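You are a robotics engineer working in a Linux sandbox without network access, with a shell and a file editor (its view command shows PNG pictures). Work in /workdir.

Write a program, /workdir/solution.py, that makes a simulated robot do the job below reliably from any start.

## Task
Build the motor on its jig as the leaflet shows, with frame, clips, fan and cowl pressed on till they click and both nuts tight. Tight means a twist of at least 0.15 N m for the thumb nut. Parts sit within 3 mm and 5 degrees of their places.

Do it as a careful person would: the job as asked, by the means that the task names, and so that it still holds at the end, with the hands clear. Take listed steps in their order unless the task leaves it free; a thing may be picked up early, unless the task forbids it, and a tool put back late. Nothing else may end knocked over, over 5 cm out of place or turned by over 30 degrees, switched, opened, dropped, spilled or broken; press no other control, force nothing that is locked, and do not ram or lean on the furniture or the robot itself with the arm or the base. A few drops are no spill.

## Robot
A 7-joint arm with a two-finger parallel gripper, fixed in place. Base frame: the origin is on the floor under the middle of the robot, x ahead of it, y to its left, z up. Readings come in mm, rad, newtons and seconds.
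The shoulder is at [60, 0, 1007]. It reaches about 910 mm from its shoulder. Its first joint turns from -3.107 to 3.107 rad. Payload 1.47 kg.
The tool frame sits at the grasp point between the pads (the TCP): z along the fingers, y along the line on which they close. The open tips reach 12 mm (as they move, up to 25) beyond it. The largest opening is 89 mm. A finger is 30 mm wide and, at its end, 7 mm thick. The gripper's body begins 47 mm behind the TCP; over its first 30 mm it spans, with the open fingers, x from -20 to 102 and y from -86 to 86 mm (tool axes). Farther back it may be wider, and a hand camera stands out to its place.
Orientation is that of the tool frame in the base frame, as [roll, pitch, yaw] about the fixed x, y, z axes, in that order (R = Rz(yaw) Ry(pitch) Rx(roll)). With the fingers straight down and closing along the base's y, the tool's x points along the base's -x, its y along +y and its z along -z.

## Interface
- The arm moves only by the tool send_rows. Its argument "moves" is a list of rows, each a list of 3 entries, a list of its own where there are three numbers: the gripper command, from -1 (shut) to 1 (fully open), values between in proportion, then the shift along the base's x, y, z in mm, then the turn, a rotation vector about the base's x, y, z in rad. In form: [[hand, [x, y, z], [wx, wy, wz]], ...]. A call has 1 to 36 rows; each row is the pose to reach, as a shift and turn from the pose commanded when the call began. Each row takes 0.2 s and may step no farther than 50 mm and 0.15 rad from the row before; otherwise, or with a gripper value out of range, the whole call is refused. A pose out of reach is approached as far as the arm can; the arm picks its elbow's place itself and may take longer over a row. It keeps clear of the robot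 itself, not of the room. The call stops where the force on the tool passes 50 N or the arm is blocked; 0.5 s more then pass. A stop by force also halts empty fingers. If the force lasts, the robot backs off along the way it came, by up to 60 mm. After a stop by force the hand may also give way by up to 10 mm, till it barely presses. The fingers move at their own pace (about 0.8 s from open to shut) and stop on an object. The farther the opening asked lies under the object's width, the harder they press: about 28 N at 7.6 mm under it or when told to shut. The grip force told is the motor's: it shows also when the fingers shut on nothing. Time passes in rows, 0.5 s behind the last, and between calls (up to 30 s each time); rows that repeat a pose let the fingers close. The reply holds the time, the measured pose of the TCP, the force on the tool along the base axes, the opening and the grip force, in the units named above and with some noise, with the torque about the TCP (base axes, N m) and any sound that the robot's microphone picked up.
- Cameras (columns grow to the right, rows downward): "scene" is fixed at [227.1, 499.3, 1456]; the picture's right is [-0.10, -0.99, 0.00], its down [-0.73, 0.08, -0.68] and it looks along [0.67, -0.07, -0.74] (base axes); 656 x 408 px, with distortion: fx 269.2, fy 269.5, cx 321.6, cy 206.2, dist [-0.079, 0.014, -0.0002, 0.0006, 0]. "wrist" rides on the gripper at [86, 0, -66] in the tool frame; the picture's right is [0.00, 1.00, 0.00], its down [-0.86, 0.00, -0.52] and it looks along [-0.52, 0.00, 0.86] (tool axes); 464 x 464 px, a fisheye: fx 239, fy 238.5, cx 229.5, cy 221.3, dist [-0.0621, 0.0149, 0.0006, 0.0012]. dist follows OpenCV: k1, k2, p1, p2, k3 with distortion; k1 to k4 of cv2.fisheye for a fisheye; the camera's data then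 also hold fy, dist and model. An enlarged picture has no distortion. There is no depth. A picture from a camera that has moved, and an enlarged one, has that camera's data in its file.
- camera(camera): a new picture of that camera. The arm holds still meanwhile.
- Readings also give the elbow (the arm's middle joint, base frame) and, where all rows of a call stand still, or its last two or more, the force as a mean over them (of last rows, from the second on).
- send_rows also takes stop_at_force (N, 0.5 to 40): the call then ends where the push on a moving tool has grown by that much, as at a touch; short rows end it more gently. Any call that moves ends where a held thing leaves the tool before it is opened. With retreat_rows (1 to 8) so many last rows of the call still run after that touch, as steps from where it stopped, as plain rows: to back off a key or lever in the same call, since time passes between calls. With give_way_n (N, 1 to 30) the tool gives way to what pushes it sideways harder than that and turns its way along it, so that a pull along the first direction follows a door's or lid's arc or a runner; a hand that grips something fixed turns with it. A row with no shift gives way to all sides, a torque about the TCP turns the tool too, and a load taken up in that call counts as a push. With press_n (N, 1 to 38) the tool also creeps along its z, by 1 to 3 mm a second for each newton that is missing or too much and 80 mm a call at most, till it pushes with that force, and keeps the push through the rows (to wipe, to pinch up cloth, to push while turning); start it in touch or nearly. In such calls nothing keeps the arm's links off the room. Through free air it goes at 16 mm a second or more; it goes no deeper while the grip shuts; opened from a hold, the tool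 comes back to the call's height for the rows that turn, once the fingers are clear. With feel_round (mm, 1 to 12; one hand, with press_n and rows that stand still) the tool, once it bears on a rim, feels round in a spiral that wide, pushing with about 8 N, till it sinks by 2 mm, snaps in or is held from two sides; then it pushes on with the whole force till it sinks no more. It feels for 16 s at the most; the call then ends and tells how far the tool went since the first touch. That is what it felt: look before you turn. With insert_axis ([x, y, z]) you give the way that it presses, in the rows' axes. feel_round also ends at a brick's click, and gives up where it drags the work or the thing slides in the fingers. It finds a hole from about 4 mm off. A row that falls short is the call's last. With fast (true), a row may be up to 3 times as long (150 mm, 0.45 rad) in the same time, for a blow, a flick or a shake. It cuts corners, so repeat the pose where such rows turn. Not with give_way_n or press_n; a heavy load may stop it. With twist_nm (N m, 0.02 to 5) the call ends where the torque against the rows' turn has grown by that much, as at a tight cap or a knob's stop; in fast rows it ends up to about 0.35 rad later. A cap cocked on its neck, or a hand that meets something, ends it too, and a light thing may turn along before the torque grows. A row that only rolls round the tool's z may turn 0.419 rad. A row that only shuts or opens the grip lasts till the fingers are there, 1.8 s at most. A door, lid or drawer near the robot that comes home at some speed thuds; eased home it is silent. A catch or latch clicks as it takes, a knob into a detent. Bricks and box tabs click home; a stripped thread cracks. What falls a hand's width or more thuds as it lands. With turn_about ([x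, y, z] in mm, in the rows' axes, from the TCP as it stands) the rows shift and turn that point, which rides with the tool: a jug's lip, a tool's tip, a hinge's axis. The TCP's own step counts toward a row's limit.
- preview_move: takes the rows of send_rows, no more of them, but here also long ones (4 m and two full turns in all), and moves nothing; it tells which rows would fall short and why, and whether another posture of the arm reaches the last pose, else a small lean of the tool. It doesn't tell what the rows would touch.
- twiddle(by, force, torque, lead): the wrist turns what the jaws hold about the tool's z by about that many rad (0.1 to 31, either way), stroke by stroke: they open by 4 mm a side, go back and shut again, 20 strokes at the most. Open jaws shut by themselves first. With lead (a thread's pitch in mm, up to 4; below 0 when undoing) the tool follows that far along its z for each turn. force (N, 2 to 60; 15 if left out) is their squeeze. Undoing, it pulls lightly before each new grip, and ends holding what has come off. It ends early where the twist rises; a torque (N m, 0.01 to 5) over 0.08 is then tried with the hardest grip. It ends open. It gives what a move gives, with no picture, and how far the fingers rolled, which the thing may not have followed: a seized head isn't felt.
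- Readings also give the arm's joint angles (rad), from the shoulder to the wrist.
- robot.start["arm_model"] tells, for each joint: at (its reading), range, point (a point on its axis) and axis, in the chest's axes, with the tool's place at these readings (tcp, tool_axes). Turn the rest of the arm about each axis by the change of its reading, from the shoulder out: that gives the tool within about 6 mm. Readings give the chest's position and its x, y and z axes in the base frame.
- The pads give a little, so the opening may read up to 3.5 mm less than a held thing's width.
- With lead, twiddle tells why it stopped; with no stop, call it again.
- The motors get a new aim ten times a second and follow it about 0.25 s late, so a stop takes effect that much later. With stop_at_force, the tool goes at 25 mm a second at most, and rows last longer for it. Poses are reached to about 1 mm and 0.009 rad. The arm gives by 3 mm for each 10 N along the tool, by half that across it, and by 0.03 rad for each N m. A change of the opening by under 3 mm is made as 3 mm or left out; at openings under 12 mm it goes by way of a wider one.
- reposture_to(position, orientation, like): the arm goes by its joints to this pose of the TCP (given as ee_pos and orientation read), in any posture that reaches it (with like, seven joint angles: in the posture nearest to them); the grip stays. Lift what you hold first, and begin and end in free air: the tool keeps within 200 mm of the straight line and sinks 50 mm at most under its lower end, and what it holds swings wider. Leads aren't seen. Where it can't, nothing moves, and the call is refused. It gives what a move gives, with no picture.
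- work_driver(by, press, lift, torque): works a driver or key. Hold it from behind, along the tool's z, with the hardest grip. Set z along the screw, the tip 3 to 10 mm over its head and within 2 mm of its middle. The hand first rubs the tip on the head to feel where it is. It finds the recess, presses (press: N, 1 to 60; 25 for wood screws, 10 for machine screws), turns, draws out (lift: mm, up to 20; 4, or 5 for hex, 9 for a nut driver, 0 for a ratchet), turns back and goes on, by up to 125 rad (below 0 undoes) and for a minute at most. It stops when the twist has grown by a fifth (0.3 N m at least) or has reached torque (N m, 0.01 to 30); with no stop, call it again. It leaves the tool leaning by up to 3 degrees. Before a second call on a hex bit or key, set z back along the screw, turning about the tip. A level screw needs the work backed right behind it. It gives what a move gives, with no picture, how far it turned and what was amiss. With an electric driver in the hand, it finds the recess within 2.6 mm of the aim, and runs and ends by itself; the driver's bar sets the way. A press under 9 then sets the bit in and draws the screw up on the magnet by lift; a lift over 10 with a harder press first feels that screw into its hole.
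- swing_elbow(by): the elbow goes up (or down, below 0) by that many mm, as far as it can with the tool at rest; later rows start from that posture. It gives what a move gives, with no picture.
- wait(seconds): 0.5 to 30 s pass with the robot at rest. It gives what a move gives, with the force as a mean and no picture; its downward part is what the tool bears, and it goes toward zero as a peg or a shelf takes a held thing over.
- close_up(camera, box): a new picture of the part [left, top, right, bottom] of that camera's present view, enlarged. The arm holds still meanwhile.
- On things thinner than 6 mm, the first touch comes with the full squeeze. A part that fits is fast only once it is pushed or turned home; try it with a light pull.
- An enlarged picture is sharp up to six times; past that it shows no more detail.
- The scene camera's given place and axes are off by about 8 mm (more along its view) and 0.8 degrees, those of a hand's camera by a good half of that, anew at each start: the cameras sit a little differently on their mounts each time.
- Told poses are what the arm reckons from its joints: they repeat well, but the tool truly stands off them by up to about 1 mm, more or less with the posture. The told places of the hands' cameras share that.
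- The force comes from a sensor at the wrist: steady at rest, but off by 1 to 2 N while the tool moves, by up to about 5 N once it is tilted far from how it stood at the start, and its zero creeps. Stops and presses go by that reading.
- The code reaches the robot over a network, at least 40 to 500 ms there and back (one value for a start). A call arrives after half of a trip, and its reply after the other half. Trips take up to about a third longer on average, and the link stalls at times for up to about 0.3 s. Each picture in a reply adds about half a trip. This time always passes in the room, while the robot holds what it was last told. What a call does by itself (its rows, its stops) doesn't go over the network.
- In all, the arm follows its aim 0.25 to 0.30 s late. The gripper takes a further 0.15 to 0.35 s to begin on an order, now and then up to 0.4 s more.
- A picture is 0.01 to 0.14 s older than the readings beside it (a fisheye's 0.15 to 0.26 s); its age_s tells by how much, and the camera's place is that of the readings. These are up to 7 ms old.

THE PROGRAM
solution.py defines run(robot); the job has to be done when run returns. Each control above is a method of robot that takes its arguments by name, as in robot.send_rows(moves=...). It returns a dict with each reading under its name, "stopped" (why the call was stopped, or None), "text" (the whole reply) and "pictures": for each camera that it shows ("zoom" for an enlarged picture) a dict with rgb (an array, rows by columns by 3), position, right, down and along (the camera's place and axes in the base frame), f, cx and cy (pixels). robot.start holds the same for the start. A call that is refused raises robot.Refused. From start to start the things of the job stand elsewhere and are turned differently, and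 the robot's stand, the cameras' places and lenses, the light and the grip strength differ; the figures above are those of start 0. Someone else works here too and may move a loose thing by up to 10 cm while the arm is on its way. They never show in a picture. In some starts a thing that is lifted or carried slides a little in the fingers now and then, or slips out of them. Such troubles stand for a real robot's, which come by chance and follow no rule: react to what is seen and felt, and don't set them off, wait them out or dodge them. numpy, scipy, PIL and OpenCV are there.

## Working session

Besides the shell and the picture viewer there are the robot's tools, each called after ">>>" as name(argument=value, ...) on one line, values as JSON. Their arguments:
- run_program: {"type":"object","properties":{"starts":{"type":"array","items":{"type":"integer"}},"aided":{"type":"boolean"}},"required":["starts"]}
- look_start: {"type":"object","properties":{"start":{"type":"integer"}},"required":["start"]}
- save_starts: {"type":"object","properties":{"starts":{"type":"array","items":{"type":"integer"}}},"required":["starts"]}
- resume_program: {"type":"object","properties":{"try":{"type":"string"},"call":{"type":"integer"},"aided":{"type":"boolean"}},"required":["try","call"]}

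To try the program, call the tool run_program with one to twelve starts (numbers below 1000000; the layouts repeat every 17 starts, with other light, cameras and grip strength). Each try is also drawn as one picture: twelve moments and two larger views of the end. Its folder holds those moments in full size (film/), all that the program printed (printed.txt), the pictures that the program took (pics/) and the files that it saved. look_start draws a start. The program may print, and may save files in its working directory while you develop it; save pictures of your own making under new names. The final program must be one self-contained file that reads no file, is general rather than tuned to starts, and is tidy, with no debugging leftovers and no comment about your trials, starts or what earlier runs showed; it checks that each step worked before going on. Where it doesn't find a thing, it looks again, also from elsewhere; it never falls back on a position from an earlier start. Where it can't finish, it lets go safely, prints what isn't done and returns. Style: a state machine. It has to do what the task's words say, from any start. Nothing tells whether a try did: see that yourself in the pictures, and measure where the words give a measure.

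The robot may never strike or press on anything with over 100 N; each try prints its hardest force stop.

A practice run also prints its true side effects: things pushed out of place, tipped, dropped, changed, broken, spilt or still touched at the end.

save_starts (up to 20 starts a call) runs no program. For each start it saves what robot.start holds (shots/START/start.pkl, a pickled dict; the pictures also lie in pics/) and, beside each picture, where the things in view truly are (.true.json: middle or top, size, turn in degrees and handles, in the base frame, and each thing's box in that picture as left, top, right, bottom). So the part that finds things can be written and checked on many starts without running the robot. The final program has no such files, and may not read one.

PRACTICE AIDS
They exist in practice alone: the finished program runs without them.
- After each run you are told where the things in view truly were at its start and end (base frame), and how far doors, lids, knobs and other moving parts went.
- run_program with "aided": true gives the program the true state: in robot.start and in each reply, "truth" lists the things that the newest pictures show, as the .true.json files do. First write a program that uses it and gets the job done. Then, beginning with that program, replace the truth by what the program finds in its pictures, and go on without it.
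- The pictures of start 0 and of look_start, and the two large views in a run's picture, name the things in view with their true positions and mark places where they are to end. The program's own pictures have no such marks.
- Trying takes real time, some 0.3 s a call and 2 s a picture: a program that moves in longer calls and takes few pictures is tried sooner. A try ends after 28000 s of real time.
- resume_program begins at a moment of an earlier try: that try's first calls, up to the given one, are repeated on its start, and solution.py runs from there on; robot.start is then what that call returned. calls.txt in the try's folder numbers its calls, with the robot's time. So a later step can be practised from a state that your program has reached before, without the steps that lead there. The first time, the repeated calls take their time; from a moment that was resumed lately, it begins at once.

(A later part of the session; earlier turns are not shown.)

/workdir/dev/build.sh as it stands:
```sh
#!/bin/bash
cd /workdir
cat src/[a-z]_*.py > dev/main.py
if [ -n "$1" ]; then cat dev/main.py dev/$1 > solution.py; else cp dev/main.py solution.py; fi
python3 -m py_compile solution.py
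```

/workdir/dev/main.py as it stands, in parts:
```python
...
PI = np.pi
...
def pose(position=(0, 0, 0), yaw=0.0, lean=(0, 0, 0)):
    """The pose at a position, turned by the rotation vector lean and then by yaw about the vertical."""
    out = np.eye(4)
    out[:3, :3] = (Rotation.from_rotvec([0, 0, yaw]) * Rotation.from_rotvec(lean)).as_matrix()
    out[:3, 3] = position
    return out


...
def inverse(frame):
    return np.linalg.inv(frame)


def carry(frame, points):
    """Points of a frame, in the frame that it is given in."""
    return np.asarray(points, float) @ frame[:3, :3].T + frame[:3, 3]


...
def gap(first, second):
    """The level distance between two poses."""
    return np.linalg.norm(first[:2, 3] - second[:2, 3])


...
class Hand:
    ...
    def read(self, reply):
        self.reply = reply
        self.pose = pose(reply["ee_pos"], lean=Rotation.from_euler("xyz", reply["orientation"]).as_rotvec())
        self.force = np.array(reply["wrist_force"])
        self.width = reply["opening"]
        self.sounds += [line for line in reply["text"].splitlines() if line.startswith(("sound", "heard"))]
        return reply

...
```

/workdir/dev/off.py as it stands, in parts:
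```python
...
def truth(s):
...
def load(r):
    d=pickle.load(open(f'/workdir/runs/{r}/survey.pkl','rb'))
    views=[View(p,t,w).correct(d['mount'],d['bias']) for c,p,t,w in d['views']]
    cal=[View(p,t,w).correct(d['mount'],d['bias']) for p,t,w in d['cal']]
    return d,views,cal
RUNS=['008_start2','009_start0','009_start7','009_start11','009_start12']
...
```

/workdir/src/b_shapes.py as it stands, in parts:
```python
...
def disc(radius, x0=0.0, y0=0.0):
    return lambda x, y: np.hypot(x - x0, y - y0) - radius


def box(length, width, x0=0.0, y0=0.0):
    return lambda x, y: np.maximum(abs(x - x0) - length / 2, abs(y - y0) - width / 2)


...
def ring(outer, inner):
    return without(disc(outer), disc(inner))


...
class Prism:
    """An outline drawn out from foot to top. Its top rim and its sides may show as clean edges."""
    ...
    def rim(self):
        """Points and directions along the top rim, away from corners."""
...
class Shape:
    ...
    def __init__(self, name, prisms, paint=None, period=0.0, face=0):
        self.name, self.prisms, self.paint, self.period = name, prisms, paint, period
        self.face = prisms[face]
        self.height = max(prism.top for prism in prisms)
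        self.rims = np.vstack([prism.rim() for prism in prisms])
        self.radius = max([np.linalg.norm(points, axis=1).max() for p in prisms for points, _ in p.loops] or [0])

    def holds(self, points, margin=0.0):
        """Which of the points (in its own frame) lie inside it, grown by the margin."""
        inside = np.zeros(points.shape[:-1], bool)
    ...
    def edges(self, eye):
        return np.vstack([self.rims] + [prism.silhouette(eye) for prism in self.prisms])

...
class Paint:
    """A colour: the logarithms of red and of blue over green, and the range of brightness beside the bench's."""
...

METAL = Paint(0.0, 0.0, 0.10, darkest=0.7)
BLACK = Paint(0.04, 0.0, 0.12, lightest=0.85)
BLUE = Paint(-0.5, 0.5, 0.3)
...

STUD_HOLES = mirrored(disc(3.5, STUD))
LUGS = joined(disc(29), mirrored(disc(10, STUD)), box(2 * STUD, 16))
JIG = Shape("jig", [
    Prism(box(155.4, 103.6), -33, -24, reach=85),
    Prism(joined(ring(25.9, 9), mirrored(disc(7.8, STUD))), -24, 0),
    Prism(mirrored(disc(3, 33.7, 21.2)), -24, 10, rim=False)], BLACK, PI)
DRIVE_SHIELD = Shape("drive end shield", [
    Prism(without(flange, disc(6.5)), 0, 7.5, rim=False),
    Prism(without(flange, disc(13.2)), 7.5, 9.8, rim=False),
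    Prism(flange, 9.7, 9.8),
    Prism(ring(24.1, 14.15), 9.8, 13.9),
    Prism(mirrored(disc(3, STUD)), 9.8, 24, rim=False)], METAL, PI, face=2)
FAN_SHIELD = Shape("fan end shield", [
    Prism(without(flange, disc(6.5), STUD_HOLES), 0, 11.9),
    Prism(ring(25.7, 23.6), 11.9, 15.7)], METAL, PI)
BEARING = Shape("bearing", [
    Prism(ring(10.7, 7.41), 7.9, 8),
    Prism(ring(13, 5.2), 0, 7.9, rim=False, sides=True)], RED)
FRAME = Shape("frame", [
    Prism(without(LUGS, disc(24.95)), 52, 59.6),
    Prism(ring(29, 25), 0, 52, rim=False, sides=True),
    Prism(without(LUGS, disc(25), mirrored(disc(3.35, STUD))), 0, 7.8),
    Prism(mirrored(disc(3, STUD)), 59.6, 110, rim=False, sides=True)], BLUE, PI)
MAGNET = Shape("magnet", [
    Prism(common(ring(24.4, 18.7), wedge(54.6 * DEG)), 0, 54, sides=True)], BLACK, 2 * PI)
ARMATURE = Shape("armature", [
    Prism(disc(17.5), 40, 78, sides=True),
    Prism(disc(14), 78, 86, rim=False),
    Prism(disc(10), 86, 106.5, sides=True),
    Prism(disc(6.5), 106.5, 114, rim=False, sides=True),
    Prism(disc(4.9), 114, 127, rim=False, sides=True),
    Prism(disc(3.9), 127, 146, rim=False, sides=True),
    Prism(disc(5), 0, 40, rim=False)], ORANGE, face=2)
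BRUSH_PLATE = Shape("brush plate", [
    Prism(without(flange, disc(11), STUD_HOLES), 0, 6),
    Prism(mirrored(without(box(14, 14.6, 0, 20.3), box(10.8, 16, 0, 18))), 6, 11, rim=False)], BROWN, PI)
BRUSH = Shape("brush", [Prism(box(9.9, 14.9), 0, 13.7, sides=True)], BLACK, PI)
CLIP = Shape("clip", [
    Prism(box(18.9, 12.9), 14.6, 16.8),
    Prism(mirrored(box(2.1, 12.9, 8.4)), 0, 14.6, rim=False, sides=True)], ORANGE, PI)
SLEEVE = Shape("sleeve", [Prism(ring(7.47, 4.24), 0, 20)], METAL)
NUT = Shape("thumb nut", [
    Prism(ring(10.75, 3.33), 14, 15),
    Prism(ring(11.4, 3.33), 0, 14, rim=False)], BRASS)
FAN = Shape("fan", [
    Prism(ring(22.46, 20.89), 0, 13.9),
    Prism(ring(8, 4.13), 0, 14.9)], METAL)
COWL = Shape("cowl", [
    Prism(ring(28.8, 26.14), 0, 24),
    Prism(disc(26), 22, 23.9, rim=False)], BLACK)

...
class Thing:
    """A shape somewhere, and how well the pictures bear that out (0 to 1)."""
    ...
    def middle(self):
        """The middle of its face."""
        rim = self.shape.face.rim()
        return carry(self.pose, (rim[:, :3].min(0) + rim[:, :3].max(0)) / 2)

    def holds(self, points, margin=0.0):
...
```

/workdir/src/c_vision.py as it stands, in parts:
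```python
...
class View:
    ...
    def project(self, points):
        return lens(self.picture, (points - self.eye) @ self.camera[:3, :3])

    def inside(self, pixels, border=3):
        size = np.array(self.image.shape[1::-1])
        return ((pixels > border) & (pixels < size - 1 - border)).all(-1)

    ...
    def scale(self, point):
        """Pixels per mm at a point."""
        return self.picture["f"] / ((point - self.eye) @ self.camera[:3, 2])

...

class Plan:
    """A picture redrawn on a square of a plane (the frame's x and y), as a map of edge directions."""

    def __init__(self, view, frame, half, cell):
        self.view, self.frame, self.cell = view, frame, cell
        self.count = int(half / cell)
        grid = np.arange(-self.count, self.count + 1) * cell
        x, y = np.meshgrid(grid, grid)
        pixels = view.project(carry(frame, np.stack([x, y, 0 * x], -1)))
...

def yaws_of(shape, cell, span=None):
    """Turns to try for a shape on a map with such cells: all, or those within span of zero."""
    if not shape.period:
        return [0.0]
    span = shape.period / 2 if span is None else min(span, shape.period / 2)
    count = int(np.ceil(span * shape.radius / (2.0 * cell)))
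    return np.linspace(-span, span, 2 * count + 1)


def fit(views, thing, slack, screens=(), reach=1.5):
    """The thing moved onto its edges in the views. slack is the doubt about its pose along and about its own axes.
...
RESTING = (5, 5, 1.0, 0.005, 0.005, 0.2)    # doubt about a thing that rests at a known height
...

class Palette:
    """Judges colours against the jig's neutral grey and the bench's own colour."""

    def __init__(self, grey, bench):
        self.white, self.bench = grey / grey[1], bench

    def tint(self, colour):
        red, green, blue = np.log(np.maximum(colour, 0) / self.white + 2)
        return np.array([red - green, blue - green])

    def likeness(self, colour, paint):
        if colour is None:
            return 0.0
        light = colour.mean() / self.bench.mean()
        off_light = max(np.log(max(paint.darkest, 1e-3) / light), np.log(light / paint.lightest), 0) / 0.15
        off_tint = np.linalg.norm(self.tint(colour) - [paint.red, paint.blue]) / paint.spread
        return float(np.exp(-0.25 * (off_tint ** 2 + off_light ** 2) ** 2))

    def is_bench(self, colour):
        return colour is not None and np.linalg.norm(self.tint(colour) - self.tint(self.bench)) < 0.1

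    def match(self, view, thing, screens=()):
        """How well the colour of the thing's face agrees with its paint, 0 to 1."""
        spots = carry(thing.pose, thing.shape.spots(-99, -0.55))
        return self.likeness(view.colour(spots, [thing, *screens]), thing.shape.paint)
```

```bash
cd /workdir; python3 - <<'E'
import re
p='src/b_shapes.py'; s=open(p).read()
s=s.replace('''        self.radius = max([np.linalg.norm(points, axis=1).max() for p in prisms for points, _ in p.loops] or [0])
''','''        self.radius = max([np.linalg.norm(points, axis=1).max() for p in prisms for points, _ in p.loops] or [0])
        spots = self.spots(-np.inf, 0)
        self.middle = (spots.min(0) + spots.max(0)) / 2 if len(spots) else np.zeros(3)
''')
s=s.replace('''        rim = self.shape.face.rim()
        return carry(self.pose, (rim[:, :3].min(0) + rim[:, :3].max(0)) / 2)
''','''        return carry(self.pose, self.shape.middle)
''')
a=s.index('METAL = Paint'); b=s.index('STUD_HOLES')
s=s[:a]+'''METAL = Paint(0.0, -0.01, 0.08, darkest=0.85)
BLACK = Paint(0.02, 0.01, 0.09, lightest=0.85)
BLUE = Paint(-0.31, 0.34, 0.17)
ORANGE = Paint(0.54, -0.52, 0.17)
COPPER = Paint(0.34, -0.36, 0.17)
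BRASS = Paint(0.23, -0.7, 0.18)
BROWN = Paint(0.33, -0.17, 0.11)
RED = Paint(0.55, -0.07, 0.2)

'''+s[b:]
s=s.replace("Prism(disc(5), 0, 40, rim=False)], ORANGE, face=2)","Prism(disc(5), 0, 40, rim=False)], COPPER, face=2)")
s=s.replace('''    Prism(ring(8, 4.13), 0, 14.9)], METAL)''','''    Prism(ring(8, 4.13), 0, 14.9),
    Prism(ring(22.4, 4.2), 0, 13.4, rim=False)], PLASTIC, face=2)''')
s=s.replace('''    Prism(disc(26), 22, 23.9, rim=False)], BLACK)''','''    Prism(disc(28.7), 22, 23.9, rim=False)], BLACK, face=1)''')
s=s.replace("BLACK = Paint(","PLASTIC = Paint(0.0, -0.01, 0.09)\nBLACK = Paint(")
s=s.replace("Prism(box(155.4, 103.6), -33, -24, reach=85)","Prism(box(155.4, 103.6), -34, -24, reach=85)")
open(p,'w').write(s)

p='src/c_vision.py'; s=open(p).read()
a=s.index('class Plan:'); b=s.index('def yaws_of')
s=s[:a]+'''def tint_of(colours):
    """The logarithms of red and of blue over green."""
    logs = np.log(np.maximum(colours, 0) + 2)
    return logs[..., ::2] - logs[..., 1:2]


def closeness(tints, tint, spread):
    return np.exp(-(((tints - tint) ** 2).sum(-1) / (1.3 * spread) ** 2) ** 2).astype(np.float32)


@dataclass
class Palette:
    """The tints that the camera gives to the jig's neutral grey and to the bench."""
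    grey: np.ndarray
    bench: np.ndarray


class Plan:
    """A picture redrawn on a square of a plane (the frame's x and y), as maps of edge directions and colours."""

    def __init__(self, view, frame, half, cell, palette=None):
        self.view, self.frame, self.cell, self.palette = view, frame, cell, palette
        self.count = int(half / cell)
        grid = np.arange(-self.count, self.count + 1) * cell
        x, y = np.meshgrid(grid, grid)
        pixels = view.project(carry(frame, np.stack([x, y, 0 * x], -1)))
        fineness = view.scale(frame[:3, 3]) * cell
        image = cv2.GaussianBlur(view.image, (0, 0), max(0.5 * fineness, 0.3))
        image = cv2.remap(image, *pixels.astype(np.float32).transpose(2, 0, 1), cv2.INTER_LINEAR,
                          borderMode=cv2.BORDER_REPLICATE)
        self.known = view.inside(pixels)
        image = cv2.GaussianBlur(image, (0, 0), 0.7)
        logs = np.log(image + 25)
        dx, dy = cv2.Scharr(logs, -1, 1, 0) / 32, cv2.Scharr(logs, -1, 0, 1) / 32
        xx, yy, xy = (dx * dx).sum(2), (dy * dy).sum(2), (dx * dy).sum(2)
        floor = 0.02 ** 2 + 4 * np.median((xx + yy)[self.known]) if self.known.any() else 1.0
        weight = (self.known / (xx + yy + floor)).astype(np.float32)
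        self.directions = [(xx - yy) * weight, 2 * xy * weight]
        if palette:
            self.tints, light = tint_of(image), image.mean(2)
            self.bench = closeness(self.tints, palette.bench, 0.08) * self.known
            around = [cv2.GaussianBlur(layer, (0, 0), 15 / cell) for layer in (light * self.bench, self.bench)]
            self.light = light * (around[1] + 1e-6) / (around[0] + 1e-6 * light + 1e-9)

    def painted(self, paint):
        """Where the plan has that colour, 0 to 1."""
        fit_light = np.clip(np.minimum(self.light - paint.darkest, paint.lightest - self.light) * 5 + 1, 0, 1)
        return closeness(self.tints - self.palette.grey, [paint.red, paint.blue], paint.spread) * fit_light * self.known

    def search(self, shape, level, yaws, count=1, within=np.inf, on_bench=False):
        """The places where the shape matches best, with its foot at that level over the plane.

        Its rims have to show as edges. With a palette, its face must also have its colour, and the ground
        beside it must not (or must be bare bench).
        """
        eye = carry(inverse(self.frame), self.view.eye)
        grow = eye[2] / (eye[2] - level - shape.face.top)
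        rims = shape.rims[abs(shape.rims[:, 2] - shape.face.top) < 2.5]
        size = int((shape.radius + 6) * grow / self.cell) + 2
        x, y = np.meshgrid(*[np.arange(-size, size + 1) * self.cell / grow] * 2)
        if self.palette:
            paint = self.painted(shape.paint)
            ground = self.bench if on_bench else 1 - paint

        def mean_over(layer, kernel):
            return cv2.filter2D(layer.astype(np.float32), -1, kernel.astype(np.float32), borderType=cv2.BORDER_CONSTANT)

        best, best_yaw = np.full(self.known.shape, -1.0), np.zeros(self.known.shape)
        for yaw in yaws:
            turn = pose(yaw=yaw)[:2, :2]
            column, row = (np.round(rims[:, :2] @ turn.T * grow / self.cell).astype(int) + size).T
            double = 2 * (np.arctan2(rims[:, 4], rims[:, 3]) + yaw + PI / 2)
            match = 0
            for direction, weight in zip(self.directions, (np.cos(double), np.sin(double))):
                kernel = np.zeros(x.shape)
                np.add.at(kernel, (row, column), weight / len(rims))
                match = match + mean_over(direction, kernel)
            if self.palette:
                distance = shape.face.outline(*(np.stack([x, y], -1) @ turn).transpose(2, 0, 1))
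                face, beside = distance < -0.5, (distance > 2.5) & (distance < 6)
                beside &= (np.hypot(x, y) > shape.hollow)
                colour = mean_over(paint, face / face.sum()) * mean_over(ground, beside / beside.sum())
                match = np.sqrt(np.maximum(match, 0) * np.maximum(colour, 0))
            best_yaw[match > best] = yaw
            best = np.maximum(best, match)
        rows, columns = np.indices(best.shape)
        best[np.hypot(rows - self.count, columns - self.count) * self.cell > within] = -1
        things = []
        for _ in range(count):
            row, column = np.unravel_index(best.argmax(), best.shape)
            spot = eye[:2] + ((np.array([column, row]) - self.count) * self.cell - eye[:2]) / grow
            things.append(Thing(shape, self.frame @ pose((*spot, level), best_yaw[row, column]), best[row, column]))
            best[np.hypot(rows - row, columns - column) * self.cell < max(8.0, 0.4 * shape.radius)] = -1
        return things


'''+s[b:]
s=s[:s.index('class Palette:\n    """Judges')].rstrip()+'\n\n\n'
s=s.replace("                beside &= (np.hypot(x, y) > shape.hollow)\n","")
open(p,'w').write(s)
E
dev/build.sh t_survey.py
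cat > dev/x2.py <<'E'
from off import *
from collections import defaultdict
LEV={BEARING:18,BRUSH_PLATE:18,ARMATURE:8}
st=defaultdict(list)
for r in RUNS:
    d,views,cal=load(r); s=int(r.split('start')[1])
    J=Thing(JIG,d['J']); bench=J.pose[2,3]-34
    grey=np.median([tint_of(v.colour(carry(J.pose,np.array([[x,y,-24] for x in range(-60,61,10) for y in (-42,-36,36,42)])),[J])) for v in cal],0)
    b=np.median([tint_of(c) for c in [v.colour(carry(J.pose,JIG.spots(8,20))+[0,0,-10],[J]) for v in cal] if c is not None],0)
    pal=Palette(grey,b); T=truth(s); t0=time.time()
    for (c,*_),v in zip(d['views'],views):
        F=pose((c[0],c[1],bench))
        plans={cell:Plan(v,F,230,cell,pal) for cell in (1.0,2.0)}
        for sh in (DRIVE_SHIELD,FAN_SHIELD,BEARING,FRAME,MAGNET,ARMATURE,BRUSH_PLATE,BRUSH,CLIP,SLEEVE,NUT,FAN,COWL):
            cell=2.0 if sh.radius>40 else 1.0
            for t in plans[cell].search(sh,LEV.get(sh,0),yaws_of(sh,cell*1.3),count=3,on_bench=sh not in LEV):
                if t.score<0.25: continue
                f=fit([v],t,RESTING,reach=2.5)
                ok=any(o.shape is sh and gap(o.pose,f.pose)<4 for o in T)
                st[sh.name].append((round(float(t.score),2),round(f.score,2),ok,s,*f.middle[:2].round().astype(int).tolist()))
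    print(r,time.time()-t0)
pickle.dump(st,open('st.pkl','wb'))
for k,v in st.items():
    print(k)
    print('  T',sorted([(a,b) for a,b,ok,*_ in v if ok]))
    print('  F',sorted([(a,b,*r) for a,b,ok,*r in v if not ok])[::-1][:14])
E
cd dev; python3 x2.py
```

```text
008_start2 51.16150116920471
009_start0 54.67518138885498
009_start7 51.31613564491272
009_start11 55.89462995529175
009_start12 54.19691586494446
drive end shield
  T [(0.75, 0.81), (0.83, 0.81), (0.87, 0.76), (0.9, 0.9), (0.92, 0.9), (0.93, 0.85), (0.93, 0.98), (0.96, 0.95), (0.96, 1.0)]
  F [(0.96, 0.61, 2, 457, 370), (0.96, 0.6, 12, 462, 401), (0.96, 0.52, 12, 462, 402), (0.95, 0.61, 12, 462, 401), (0.95, 0.54, 2, 458, 370), (0.95, 0.52, 7, 419, 380), (0.94, 0.57, 7, 419, 380), (0.94, 0.52, 11, 417, 392), (0.93, 0.6, 7, 418, 380), (0.93, 0.58, 7, 419, 380), (0.93, 0.54, 11, 417, 392), (0.92, 0.59, 11, 416, 392), (0.92, 0.57, 2, 458, 369), (0.91, 0.57, 11, 416, 392)]
fan end shield
  T [(0.56, 0.97), (0.58, 0.81), (0.71, 0.8), (0.81, 0.77), (0.81, 0.83), (0.85, 0.81), (0.88, 0.76), (0.9, 0.81), (0.91, 0.79), (0.91, 0.81), (0.91, 0.86), (0.92, 0.85), (0.92, 0.86), (0.92, 0.89), (0.92, 0.93), (0.93, 0.89), (0.93, 0.95), (0.94, 0.85), (0.94, 0.87), (0.94, 0.94)]
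  F [(0.9, 0.74, 12, 397, 245), (0.85, 0.74, 2, 341, 290), (0.83, 0.81, 7, 392, 266), (0.81, 0.64, 0, 335, 317), (0.8, 0.66, 0, 334, 317), (0.79, 0.76, 11, 438, 206), (0.75, 0.69, 7, 391, 268), (0.75, 0.63, 2, 340, 291), (0.67, 0.47, 12, 396, 247), (0.52, 0.65, 11, 439, 206), (0.39, 0.29, 12, 502, 116), (0.39, 0.27, 11, 569, 122), (0.39, 0.18, 2, 531, 133), (0.38, 0.29, 0, 659, 143)]
bearing
  T [(0.44, 0.95), (0.45, 1.0), (0.48, 1.0), (0.49, 0.98), (0.49, 1.0), (0.92, 0.73), (0.93, 0.49), (0.94, 0.44), (0.95, 0.41), (0.95, 0.47), (0.95, 0.53), (0.95, 0.54), (0.95, 0.55), (0.95, 0.56), (0.96, 0.47), (0.96, 0.55), (0.96, 0.6), (0.96, 0.76), (0.97, 0.46), (0.97, 0.47), (0.97, 0.47), (0.97, 0.49), (0.98, 0.47), (0.98, 0.5), (0.98, 0.51)]
  F [(0.37, 0.31, 11, 407, 524), (0.36, 0.33, 7, 902, -141), (0.35, 0.44, 0, 900, -142), (0.35, 0.3, 11, 900, -142), (0.35, 0.27, 12, 899, -143), (0.34, 0.41, 7, 405, 527), (0.34, 0.34, 2, 899, -144), (0.33, 0.39, 7, 409, 521), (0.33, 0.38, 12, 829, 137), (0.32, 0.4, 7, 829, 136), (0.32, 0.37, 0, 831, 136), (0.32, 0.36, 0, 405, 525), (0.31, 0.45, 2, 916, -157), (0.31, 0.44, 11, 896, 71)]
magnet
  T [(0.71, 0.57), (0.71, 0.92), (0.71, 0.93), (0.73, 0.97), (0.73, 0.97), (0.73, 0.97), (0.74, 0.9), (0.75, 0.97), (0.76, 0.79), (0.77, 0.87), (0.77, 0.93), (0.81, 0.85), (0.81, 0.95), (0.81, 0.97), (0.83, 1.0), (0.88, 0.92), (0.9, 0.79)]
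  F [(0.65, 0.64, 2, 748, 65), (0.65, 0.46, 0, 760, 60), (0.64, 0.67, 12, 738, 50), (0.64, 0.67, 7, 763, 57), (0.64, 0.64, 7, 754, 71), (0.64, 0.64, 2, 760, 58), (0.64, 0.41, 12, 751, 36), (0.63, 0.77, 12, 743, 31), (0.63, 0.77, 0, 742, 74), (0.63, 0.67, 2, 746, 70), (0.62, 0.82, 11, 800, 17), (0.62, 0.66, 7, 758, 54), (0.62, 0.41, 0, 759, 77), (0.62, 0.33, 2, 276, 493)]
armature
  T [(0.36, 0.78), (0.37, 0.76), (0.4, 0.76), (0.4, 0.77), (0.41, 0.88), (0.42, 0.78), (0.44, 0.69)]
  F [(0.55, 0.39, 12, 641, 169), (0.54, 0.41, 7, 653, 150), (0.54, 0.23, 0, 509, 173), (0.53, 0.26, 12, 705, 136), (0.51, 0.32, 7, 687, 97), (0.5, 0.28, 11, 717, 148), (0.48, 0.26, 2, 667, 130), (0.47, 0.35, 0, 679, 101), (0.47, 0.32, 12, 720, 51), (0.46, 0.22, 11, 703, -8), (0.45, 0.42, 12, 390, 514), (0.45, 0.4, 0, 869, 41), (0.45, 0.38, 0, 556, 119), (0.45, 0.33, 2, 391, 510)]
brush
  T [(0.65, 0.73), (0.69, 0.94), (0.7, 0.51), (0.73, 0.84), (0.74, 0.9), (0.75, 0.82), (0.76, 0.9), (0.8, 0.88), (0.81, 0.92), (0.83, 0.76), (0.83, 0.86), (0.85, 1.0), (0.86, 1.0)]
  F [(0.79, 0.53, 12, 563, 53), (0.75, 0.78, 2, 606, 16), (0.68, 0.86, 2, 701, 99), (0.67, 0.73, 2, 280, 494), (0.66, 0.57, 7, 276, 381), (0.63, 0.49, 7, 344, 469), (0.62, 0.49, 0, 284, 529), (0.62, 0.45, 0, 301, 503), (0.6, 0.63, 7, 235, 382), (0.6, 0.57, 11, 252, 387), (0.59, 0.67, 12, 410, 331), (0.59, 0.65, 2, 614, 175), (0.59, 0.59, 2, 332, 411), (0.58, 0.73, 2, 313, 435)]
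sleeve
  T [(0.8, 0.77), (0.89, 0.74), (0.95, 0.66), (0.95, 0.73), (0.96, 0.65), (0.96, 0.71), (0.96, 0.72), (0.96, 0.76), (0.96, 0.8), (0.96, 0.83), (0.96, 0.84), (0.96, 0.84), (0.96, 0.85), (0.96, 0.91), (0.96, 1.0), (0.97, 0.83), (0.97, 0.85)]
  F [(0.57, 0.51, 7, 359, 491), (0.54, 0.58, 12, 357, 493), (0.52, 0.3, 7, 462, 356), (0.51, 0.57, 2, 358, 491), (0.51, 0.53, 2, 383, 269), (0.51, 0.48, 12, 438, 221), (0.51, 0.47, 2, 304, 308), (0.51, 0.25, 12, 426, 425), (0.5, 0.29, 7, 384, 405), (0.5, 0.27, 2, 428, 403), (0.5, 0.26, 7, 380, 408), (0.5, 0.25, 11, 431, 351), (0.49, 0.55, 12, 364, 270), (0.49, 0.55, 11, 361, 492)]
fan
  T []
  F [(0.92, 1.0, 7, 661, 131), (0.91, 0.98, 0, 658, 143), (0.9, 1.0, 11, 568, 122), (0.87, 0.98, 12, 504, 118), (0.86, 0.99, 2, 531, 133), (0.85, 0.99, 7, 660, 131), (0.84, 1.0, 0, 658, 143), (0.82, 0.99, 12, 504, 118), (0.79, 0.96, 2, 532, 132), (0.78, 0.94, 7, 661, 131), (0.75, 0.93, 0, 658, 143), (0.6, 0.21, 7, 348, 456), (0.5, 0.17, 11, 289, 310), (0.47, 0.28, 12, 882, 36)]
cowl
  T []
  F [(0.89, 0.94, 12, 743, 41), (0.89, 0.94, 12, 743, 41), (0.89, 0.93, 7, 766, 70), (0.88, 0.95, 12, 742, 41), (0.86, 0.92, 2, 756, 69), (0.86, 0.89, 0, 754, 70), (0.85, 0.92, 0, 753, 69), (0.85, 0.82, 11, 805, 26), (0.84, 0.92, 7, 766, 70), (0.84, 0.87, 2, 755, 69), (0.84, 0.77, 11, 803, 26), (0.82, 0.88, 2, 756, 69), (0.81, 0.75, 0, 754, 70), (0.69, 0.47, 7, 763, 69)]
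clip
  T [(0.28, 0.7), (0.37, 1.0), (0.52, 1.0), (0.54, 1.0), (0.55, 1.0), (0.62, 1.0), (0.64, 1.0), (0.72, 1.0), (0.72, 1.0), (0.73, 1.0), (0.74, 1.0), (0.74, 1.0), (0.75, 1.0), (0.76, 0.84), (0.76, 1.0), (0.77, 1.0), (0.81, 1.0), (0.82, 0.89), (0.85, 0.96), (0.86, 0.88), (0.87, 1.0), (0.89, 1.0), (0.89, 1.0), (0.9, 0.89), (0.9, 1.0), (0.93, 1.0)]
  F [(0.52, 0.8, 11, 708, 100), (0.52, 0.8, 7, 665, 31), (0.52, 0.8, 0, 652, 33), (0.49, 0.55, 12, 686, 83), (0.48, 0.77, 2, 635, 74), (0.44, 0.46, 12, 684, 98), (0.42, 0.68, 0, 513, 113), (0.42, 0.56, 7, 624, 102), (0.42, 0.55, 2, 633, 74), (0.39, 0.88, 12, 589, 147), (0.39, 0.66, 11, 700, 110), (0.39, 0.64, 7, 621, 105), (0.39, 0.43, 12, 602, 134), (0.33, 0.45, 11, 699, 113)]
thumb nut
  T [(0.37, 1.0), (0.54, 1.0), (0.63, 0.84), (0.79, 0.85), (0.81, 0.78), (0.83, 0.73), (0.84, 0.77), (0.86, 0.85), (0.87, 0.71), (0.88, 1.0), (0.89, 0.97), (0.9, 0.7), (0.91, 0.74), (0.92, 0.85)]
  F [(0.94, 0.95, 2, 763, -60), (0.94, 0.84, 12, 805, -52), (0.91, 0.84, 0, 828, -7), (0.91, 0.82, 7, 823, 16), (0.9, 0.83, 7, 823, 16), (0.89, 0.86, 11, 775, -41), (0.89, 0.77, 12, 805, -52), (0.87, 0.72, 0, 829, -7), (0.85, 0.86, 2, 763, -60), (0.84, 0.86, 11, 777, -40), (0.42, 0.43, 11, 696, 41), (0.4, 0.44, 12, 690, 4), (0.38, 0.51, 2, 769, -53), (0.38, 0.47, 2, 695, 18)]
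brush plate
  T [(0.31, 0.76), (0.33, 0.63), (0.33, 0.7), (0.34, 0.62), (0.35, 0.6), (0.49, 0.56), (0.64, 0.41), (0.64, 0.49), (0.65, 0.46), (0.67, 0.39), (0.75, 0.67), (0.8, 0.59), (0.81, 0.66), (0.81, 0.76), (0.82, 0.74)]
  F [(0.35, 0.26, 0, 882, 86), (0.35, 0.24, 12, 881, 89), (0.34, 0.28, 7, 880, 89), (0.34, 0.28, 0, 882, 88), (0.34, 0.23, 7, 879, 88), (0.33, 0.35, 7, 851, 85), (0.33, 0.24, 12, 878, 88), (0.33, 0.2, 11, 883, 94), (0.32, 0.21, 11, 879, 88), (0.31, 0.42, 0, 850, 84), (0.31, 0.34, 2, 878, 112), (0.31, 0.31, 11, 849, 84), (0.31, 0.27, 12, 845, 127), (0.31, 0.21, 7, 847, 127)]
frame
  T [(0.5, 0.76), (0.53, 0.67), (0.53, 0.75), (0.55, 0.69), (0.55, 0.76), (0.59, 0.62), (0.61, 0.66), (0.66, 0.55)]
  F [(0.32, 0.25, 0, 503, 418), (0.26, 0.16, 2, 549, 370), (0.25, 0.22, 0, 438, 456), (0.25, 0.19, 12, 532, 485)]
```

```bash
cd /workdir; python3 - <<'E'
import pickle,numpy as np
np.set_printoptions(precision=1,suppress=True,linewidth=170)
for s in (0,1,2,5,9,14):
    d=pickle.load(open(f'shots/{s}/start.pkl','rb'))
    if s==0: print(d.keys()); print(d['arm_model']); print(d['text'][:600])
    print(s,d['ee_pos'],d.get('chest position'),d['elbow'])
E
cat runs/009_start0/calls.txt | head -12; cat dev/kin.py | head -40
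```

```text
dict_keys(['stopped', 'text', 'time_s', 'ee_pos', 'orientation', 'wrist_force', 'moment', 'opening', 'grasp_force', 'joint angles', 'elbow', 'chest position', 'chest axes', 'pictures', 'arm_model'])
{'at': [-0.74159, -0.2604, 0.41591, 2.19964, 0.1131, 1.18124, 2.76006], 'range': [[-3.05433, 3.05433], [-2.02458, 2.05949], [-3.05433, 3.05433], [-0.05236, 3.15905], [-3.05433, 3.05433], [-1.65806, 3.10669], [-3.05433, 3.05433]], 'point': [[60.0, 0.0, 0.0], [60.0, 0.0, 0.0], [4.4, 51.0, 283.1], [52.9, 35.3, 295.5], [377.5, -85.4, 237.3], [377.5, -85.4, 237.3], [448.3, -113.7, 140.5]], 'axis': [[0.0, 0.0, 1.0], [0.6755, 0.7374, 0.0], [-0.1899, 0.174, 0.9663], [0.33, 0.9382, -0.1041], [0.8595, -0.3442, -0.3779], [0.3719, 0.9283, 0.0004], [0.0021, -0.0004, -1.0]], 'slides': [False, False, False, False, False, False, False], 'tcp': [448.6, -113.7, -9.3], 'tool_axes': [[-1.0, -0.0003, -0.0021], [-0.0003, 1.0, -0.0004], [0.0021, -0.0004, -1.0]]}
time_s: 0.0
ee_pos: [448.6, -113.5, 997.7]
orientation: [-3.141, 0.002, 3.141]
wrist_force: [0.0, 0.0, 0.0]
moment: [0.0, 0.0, 0.0]
opening: 88.8
grasp_force: 0.1
joint angles: [-0.742, -0.26, 0.415, 2.199, 0.113, 1.182, 2.759]
elbow: [53.0, 35.1, 1302.1]
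chest position: [0.1, 0.0, 1007.0]
chest axes: [[1.0, 0.0, 0.0], [0.0, 1.0, 0.0], [0.0, 0.0, 1.0]]
0 [448.6, -113.5, 997.7] [0.1, 0.0, 1007.0] [53.0, 35.1, 1302.1]
1 [256.2, 393.2, 1041.6] [-0.1, 0.1, 1007.0] [65.0, 12.0, 1303.9]
2 [462.0, -28.0, 1011.2] [-0.1, 0.0, 1006.9] [146.0, 238.0, 1163.8]
5 [411.4, -125.5, 1028.3] [0.2, -0.1, 1007.0] [20.0, 43.9, 1298.9]
9 [450.5, -105.5, 1045.1] [0.1, -0.1, 1007.0] [48.8, 38.9, 1302.1]
14 [389.2, 365.8, 1066.9] [-0.0, 0.1, 1007.0] [104.0, 48.2, 1297.0]
1 1.1 s send_rows
2 5.2 s reposture_to
3 6.4 s send_rows
4 6.6 s camera
5 23.7 s send_rows
6 24.0 s close_up
7 29.4 s send_rows
8 29.6 s close_up
9 33.9 s send_rows
10 34.2 s close_up
11 38.5 s send_rows
12 38.7 s close_up
import numpy as np, pickle
from scipy.spatial.transform import Rotation as Rot
from scipy.optimize import least_squares
class Kin:
    def __init__(s,st):
        m=st['arm_model']; s.at=np.array(m['at']); s.rng=np.array(m['range']); s.pt=np.array(m['point']); s.ax=np.array(m['axis']); s.ax/=np.linalg.norm(s.ax,axis=1)[:,None]
        s.tcp=np.array(m['tcp']); s.R0=np.array(m['tool_axes']).T; s.c=np.array(st['chest position'])
    def fk(s,q):
        R=np.eye(3); t=np.zeros(3)
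        for i in range(7):
            Ri=Rot.from_rotvec(s.ax[i]*(q[i]-s.at[i])).as_matrix()
            t=t+R@(s.pt[i]-Ri@s.pt[i]); R=R@Ri
        return R@s.tcp+t+s.c, R@s.R0
    def ik(s,p,R,q0):
        def f(q):
            a,b=s.fk(q); return np.r_[a-p,200*Rot.from_matrix(b@R.T).as_rotvec(),0.5*q[2]]
        r=least_squares(f,q0,bounds=(s.rng[:,0],s.rng[:,1]))
        return r.x,np.linalg.norm(r.fun[:6])
if __name__=='__main__':
    k=Kin(pickle.load(open('shots/0/start.pkl','rb')))
    print(k.fk(np.zeros(7))); print(k.fk([0,0.3,0,1.5,0,1.2,0]))
    for name,P in [('b1',(765,197,764)),('b2',(804,158,764)),('plate',(861,101,764))]:
      for td in [-45,-19,0,10]:
        for t in range(0,50,2):
            R=Rot.from_euler('z',np.radians(td)).as_matrix()@Rot.from_euler('y',-np.radians(t)).as_matrix()@np.diag([1.,-1,-1])
            q,e=k.ik(np.array(P),R,np.array([0.2,1.0,0,1.0,0,1,0]))
            e2=k.ik(np.array(P)+[0,0,40],R,q)[1]
            if e<0.1 and e2<0.1: print(name,td,t,q.round(2)); break
```

```bash
cd /workdir; python3 - <<'E'
import pickle,cv2,numpy as np
L=pickle.load(open('runs/005_start4/log.pkl','rb'))
print([l['name'] for l in L])
ims=[l['pic']['rgb'] for l in L if 'arm' in l['name']][:3]+[l['pic']['rgb'] for l in L if 'frame' in l['name']][:3]
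m=np.vstack([np.hstack(ims[:3]),np.hstack(ims[3:6])])
cv2.imwrite('pics/s1.png',m[...,::-1])
E
```

```text
['jig', 'jig', 'jig', 'jig', 'jig', 'jig', 'jig', 'dshield', 'dshield', 'dshield', 'fshield', 'fshield', 'fshield', 'magnet', 'magnet', 'magnet', 'clip', 'clip', 'clip', 'brush', 'brush', 'brush', 'sleeve', 'sleeve', 'sleeve', 'nut', 'nut', 'nut', 'fan', 'fan', 'fan', 'cowl', 'cowl', 'cowl', 'frame', 'frame', 'frame', 'arm', 'arm', 'bear', 'bear', 'plate', 'plate', 'plate']Traceback (most recent call last):
  File "<stdin>", line 5, in <module>
    return _nx.concatenate(arrs, 0, dtype=dtype, casting=casting)
           ~~~~~~~~~~~~~~~^^^^^^^^^^^^^^^^^^^^^^^^^^^^^^^^^^^^^^^
ValueError: all the input array dimensions except for the concatenation axis must match exactly, but along dimension 1, the array at index 0 has size 1392 and the array at index 1 has size 928
```

View /workdir/pics/s1.png

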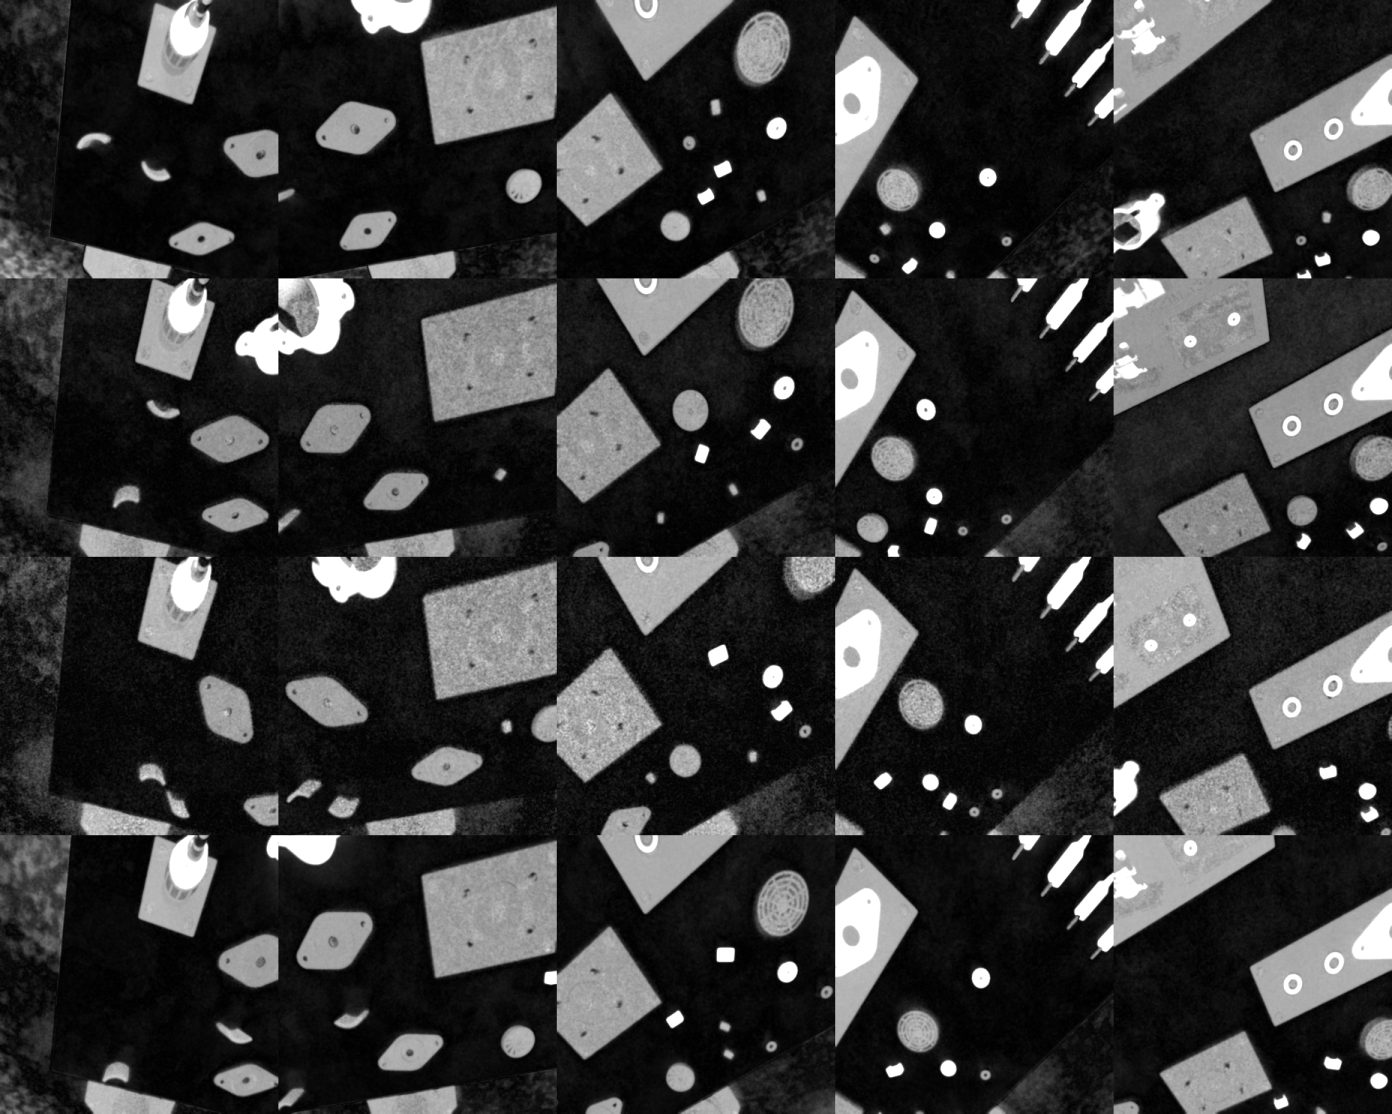

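```bash
cd /workdir; python3 - <<'E'
import pickle,cv2,numpy as np
L=pickle.load(open('runs/005_start4/log.pkl','rb'))
g=lambda n:[l['pic']['rgb'] for l in L if l['name']==n]
ims=g('arm')+g('bear')[1:]+g('frame')[:2]+g('plate')[1:2]
m=np.vstack([np.hstack(ims[:3]),np.hstack(ims[3:6])])
cv2.imwrite('pics/s2.png',m[...,::-1])
E
```

```text
(no output)
```

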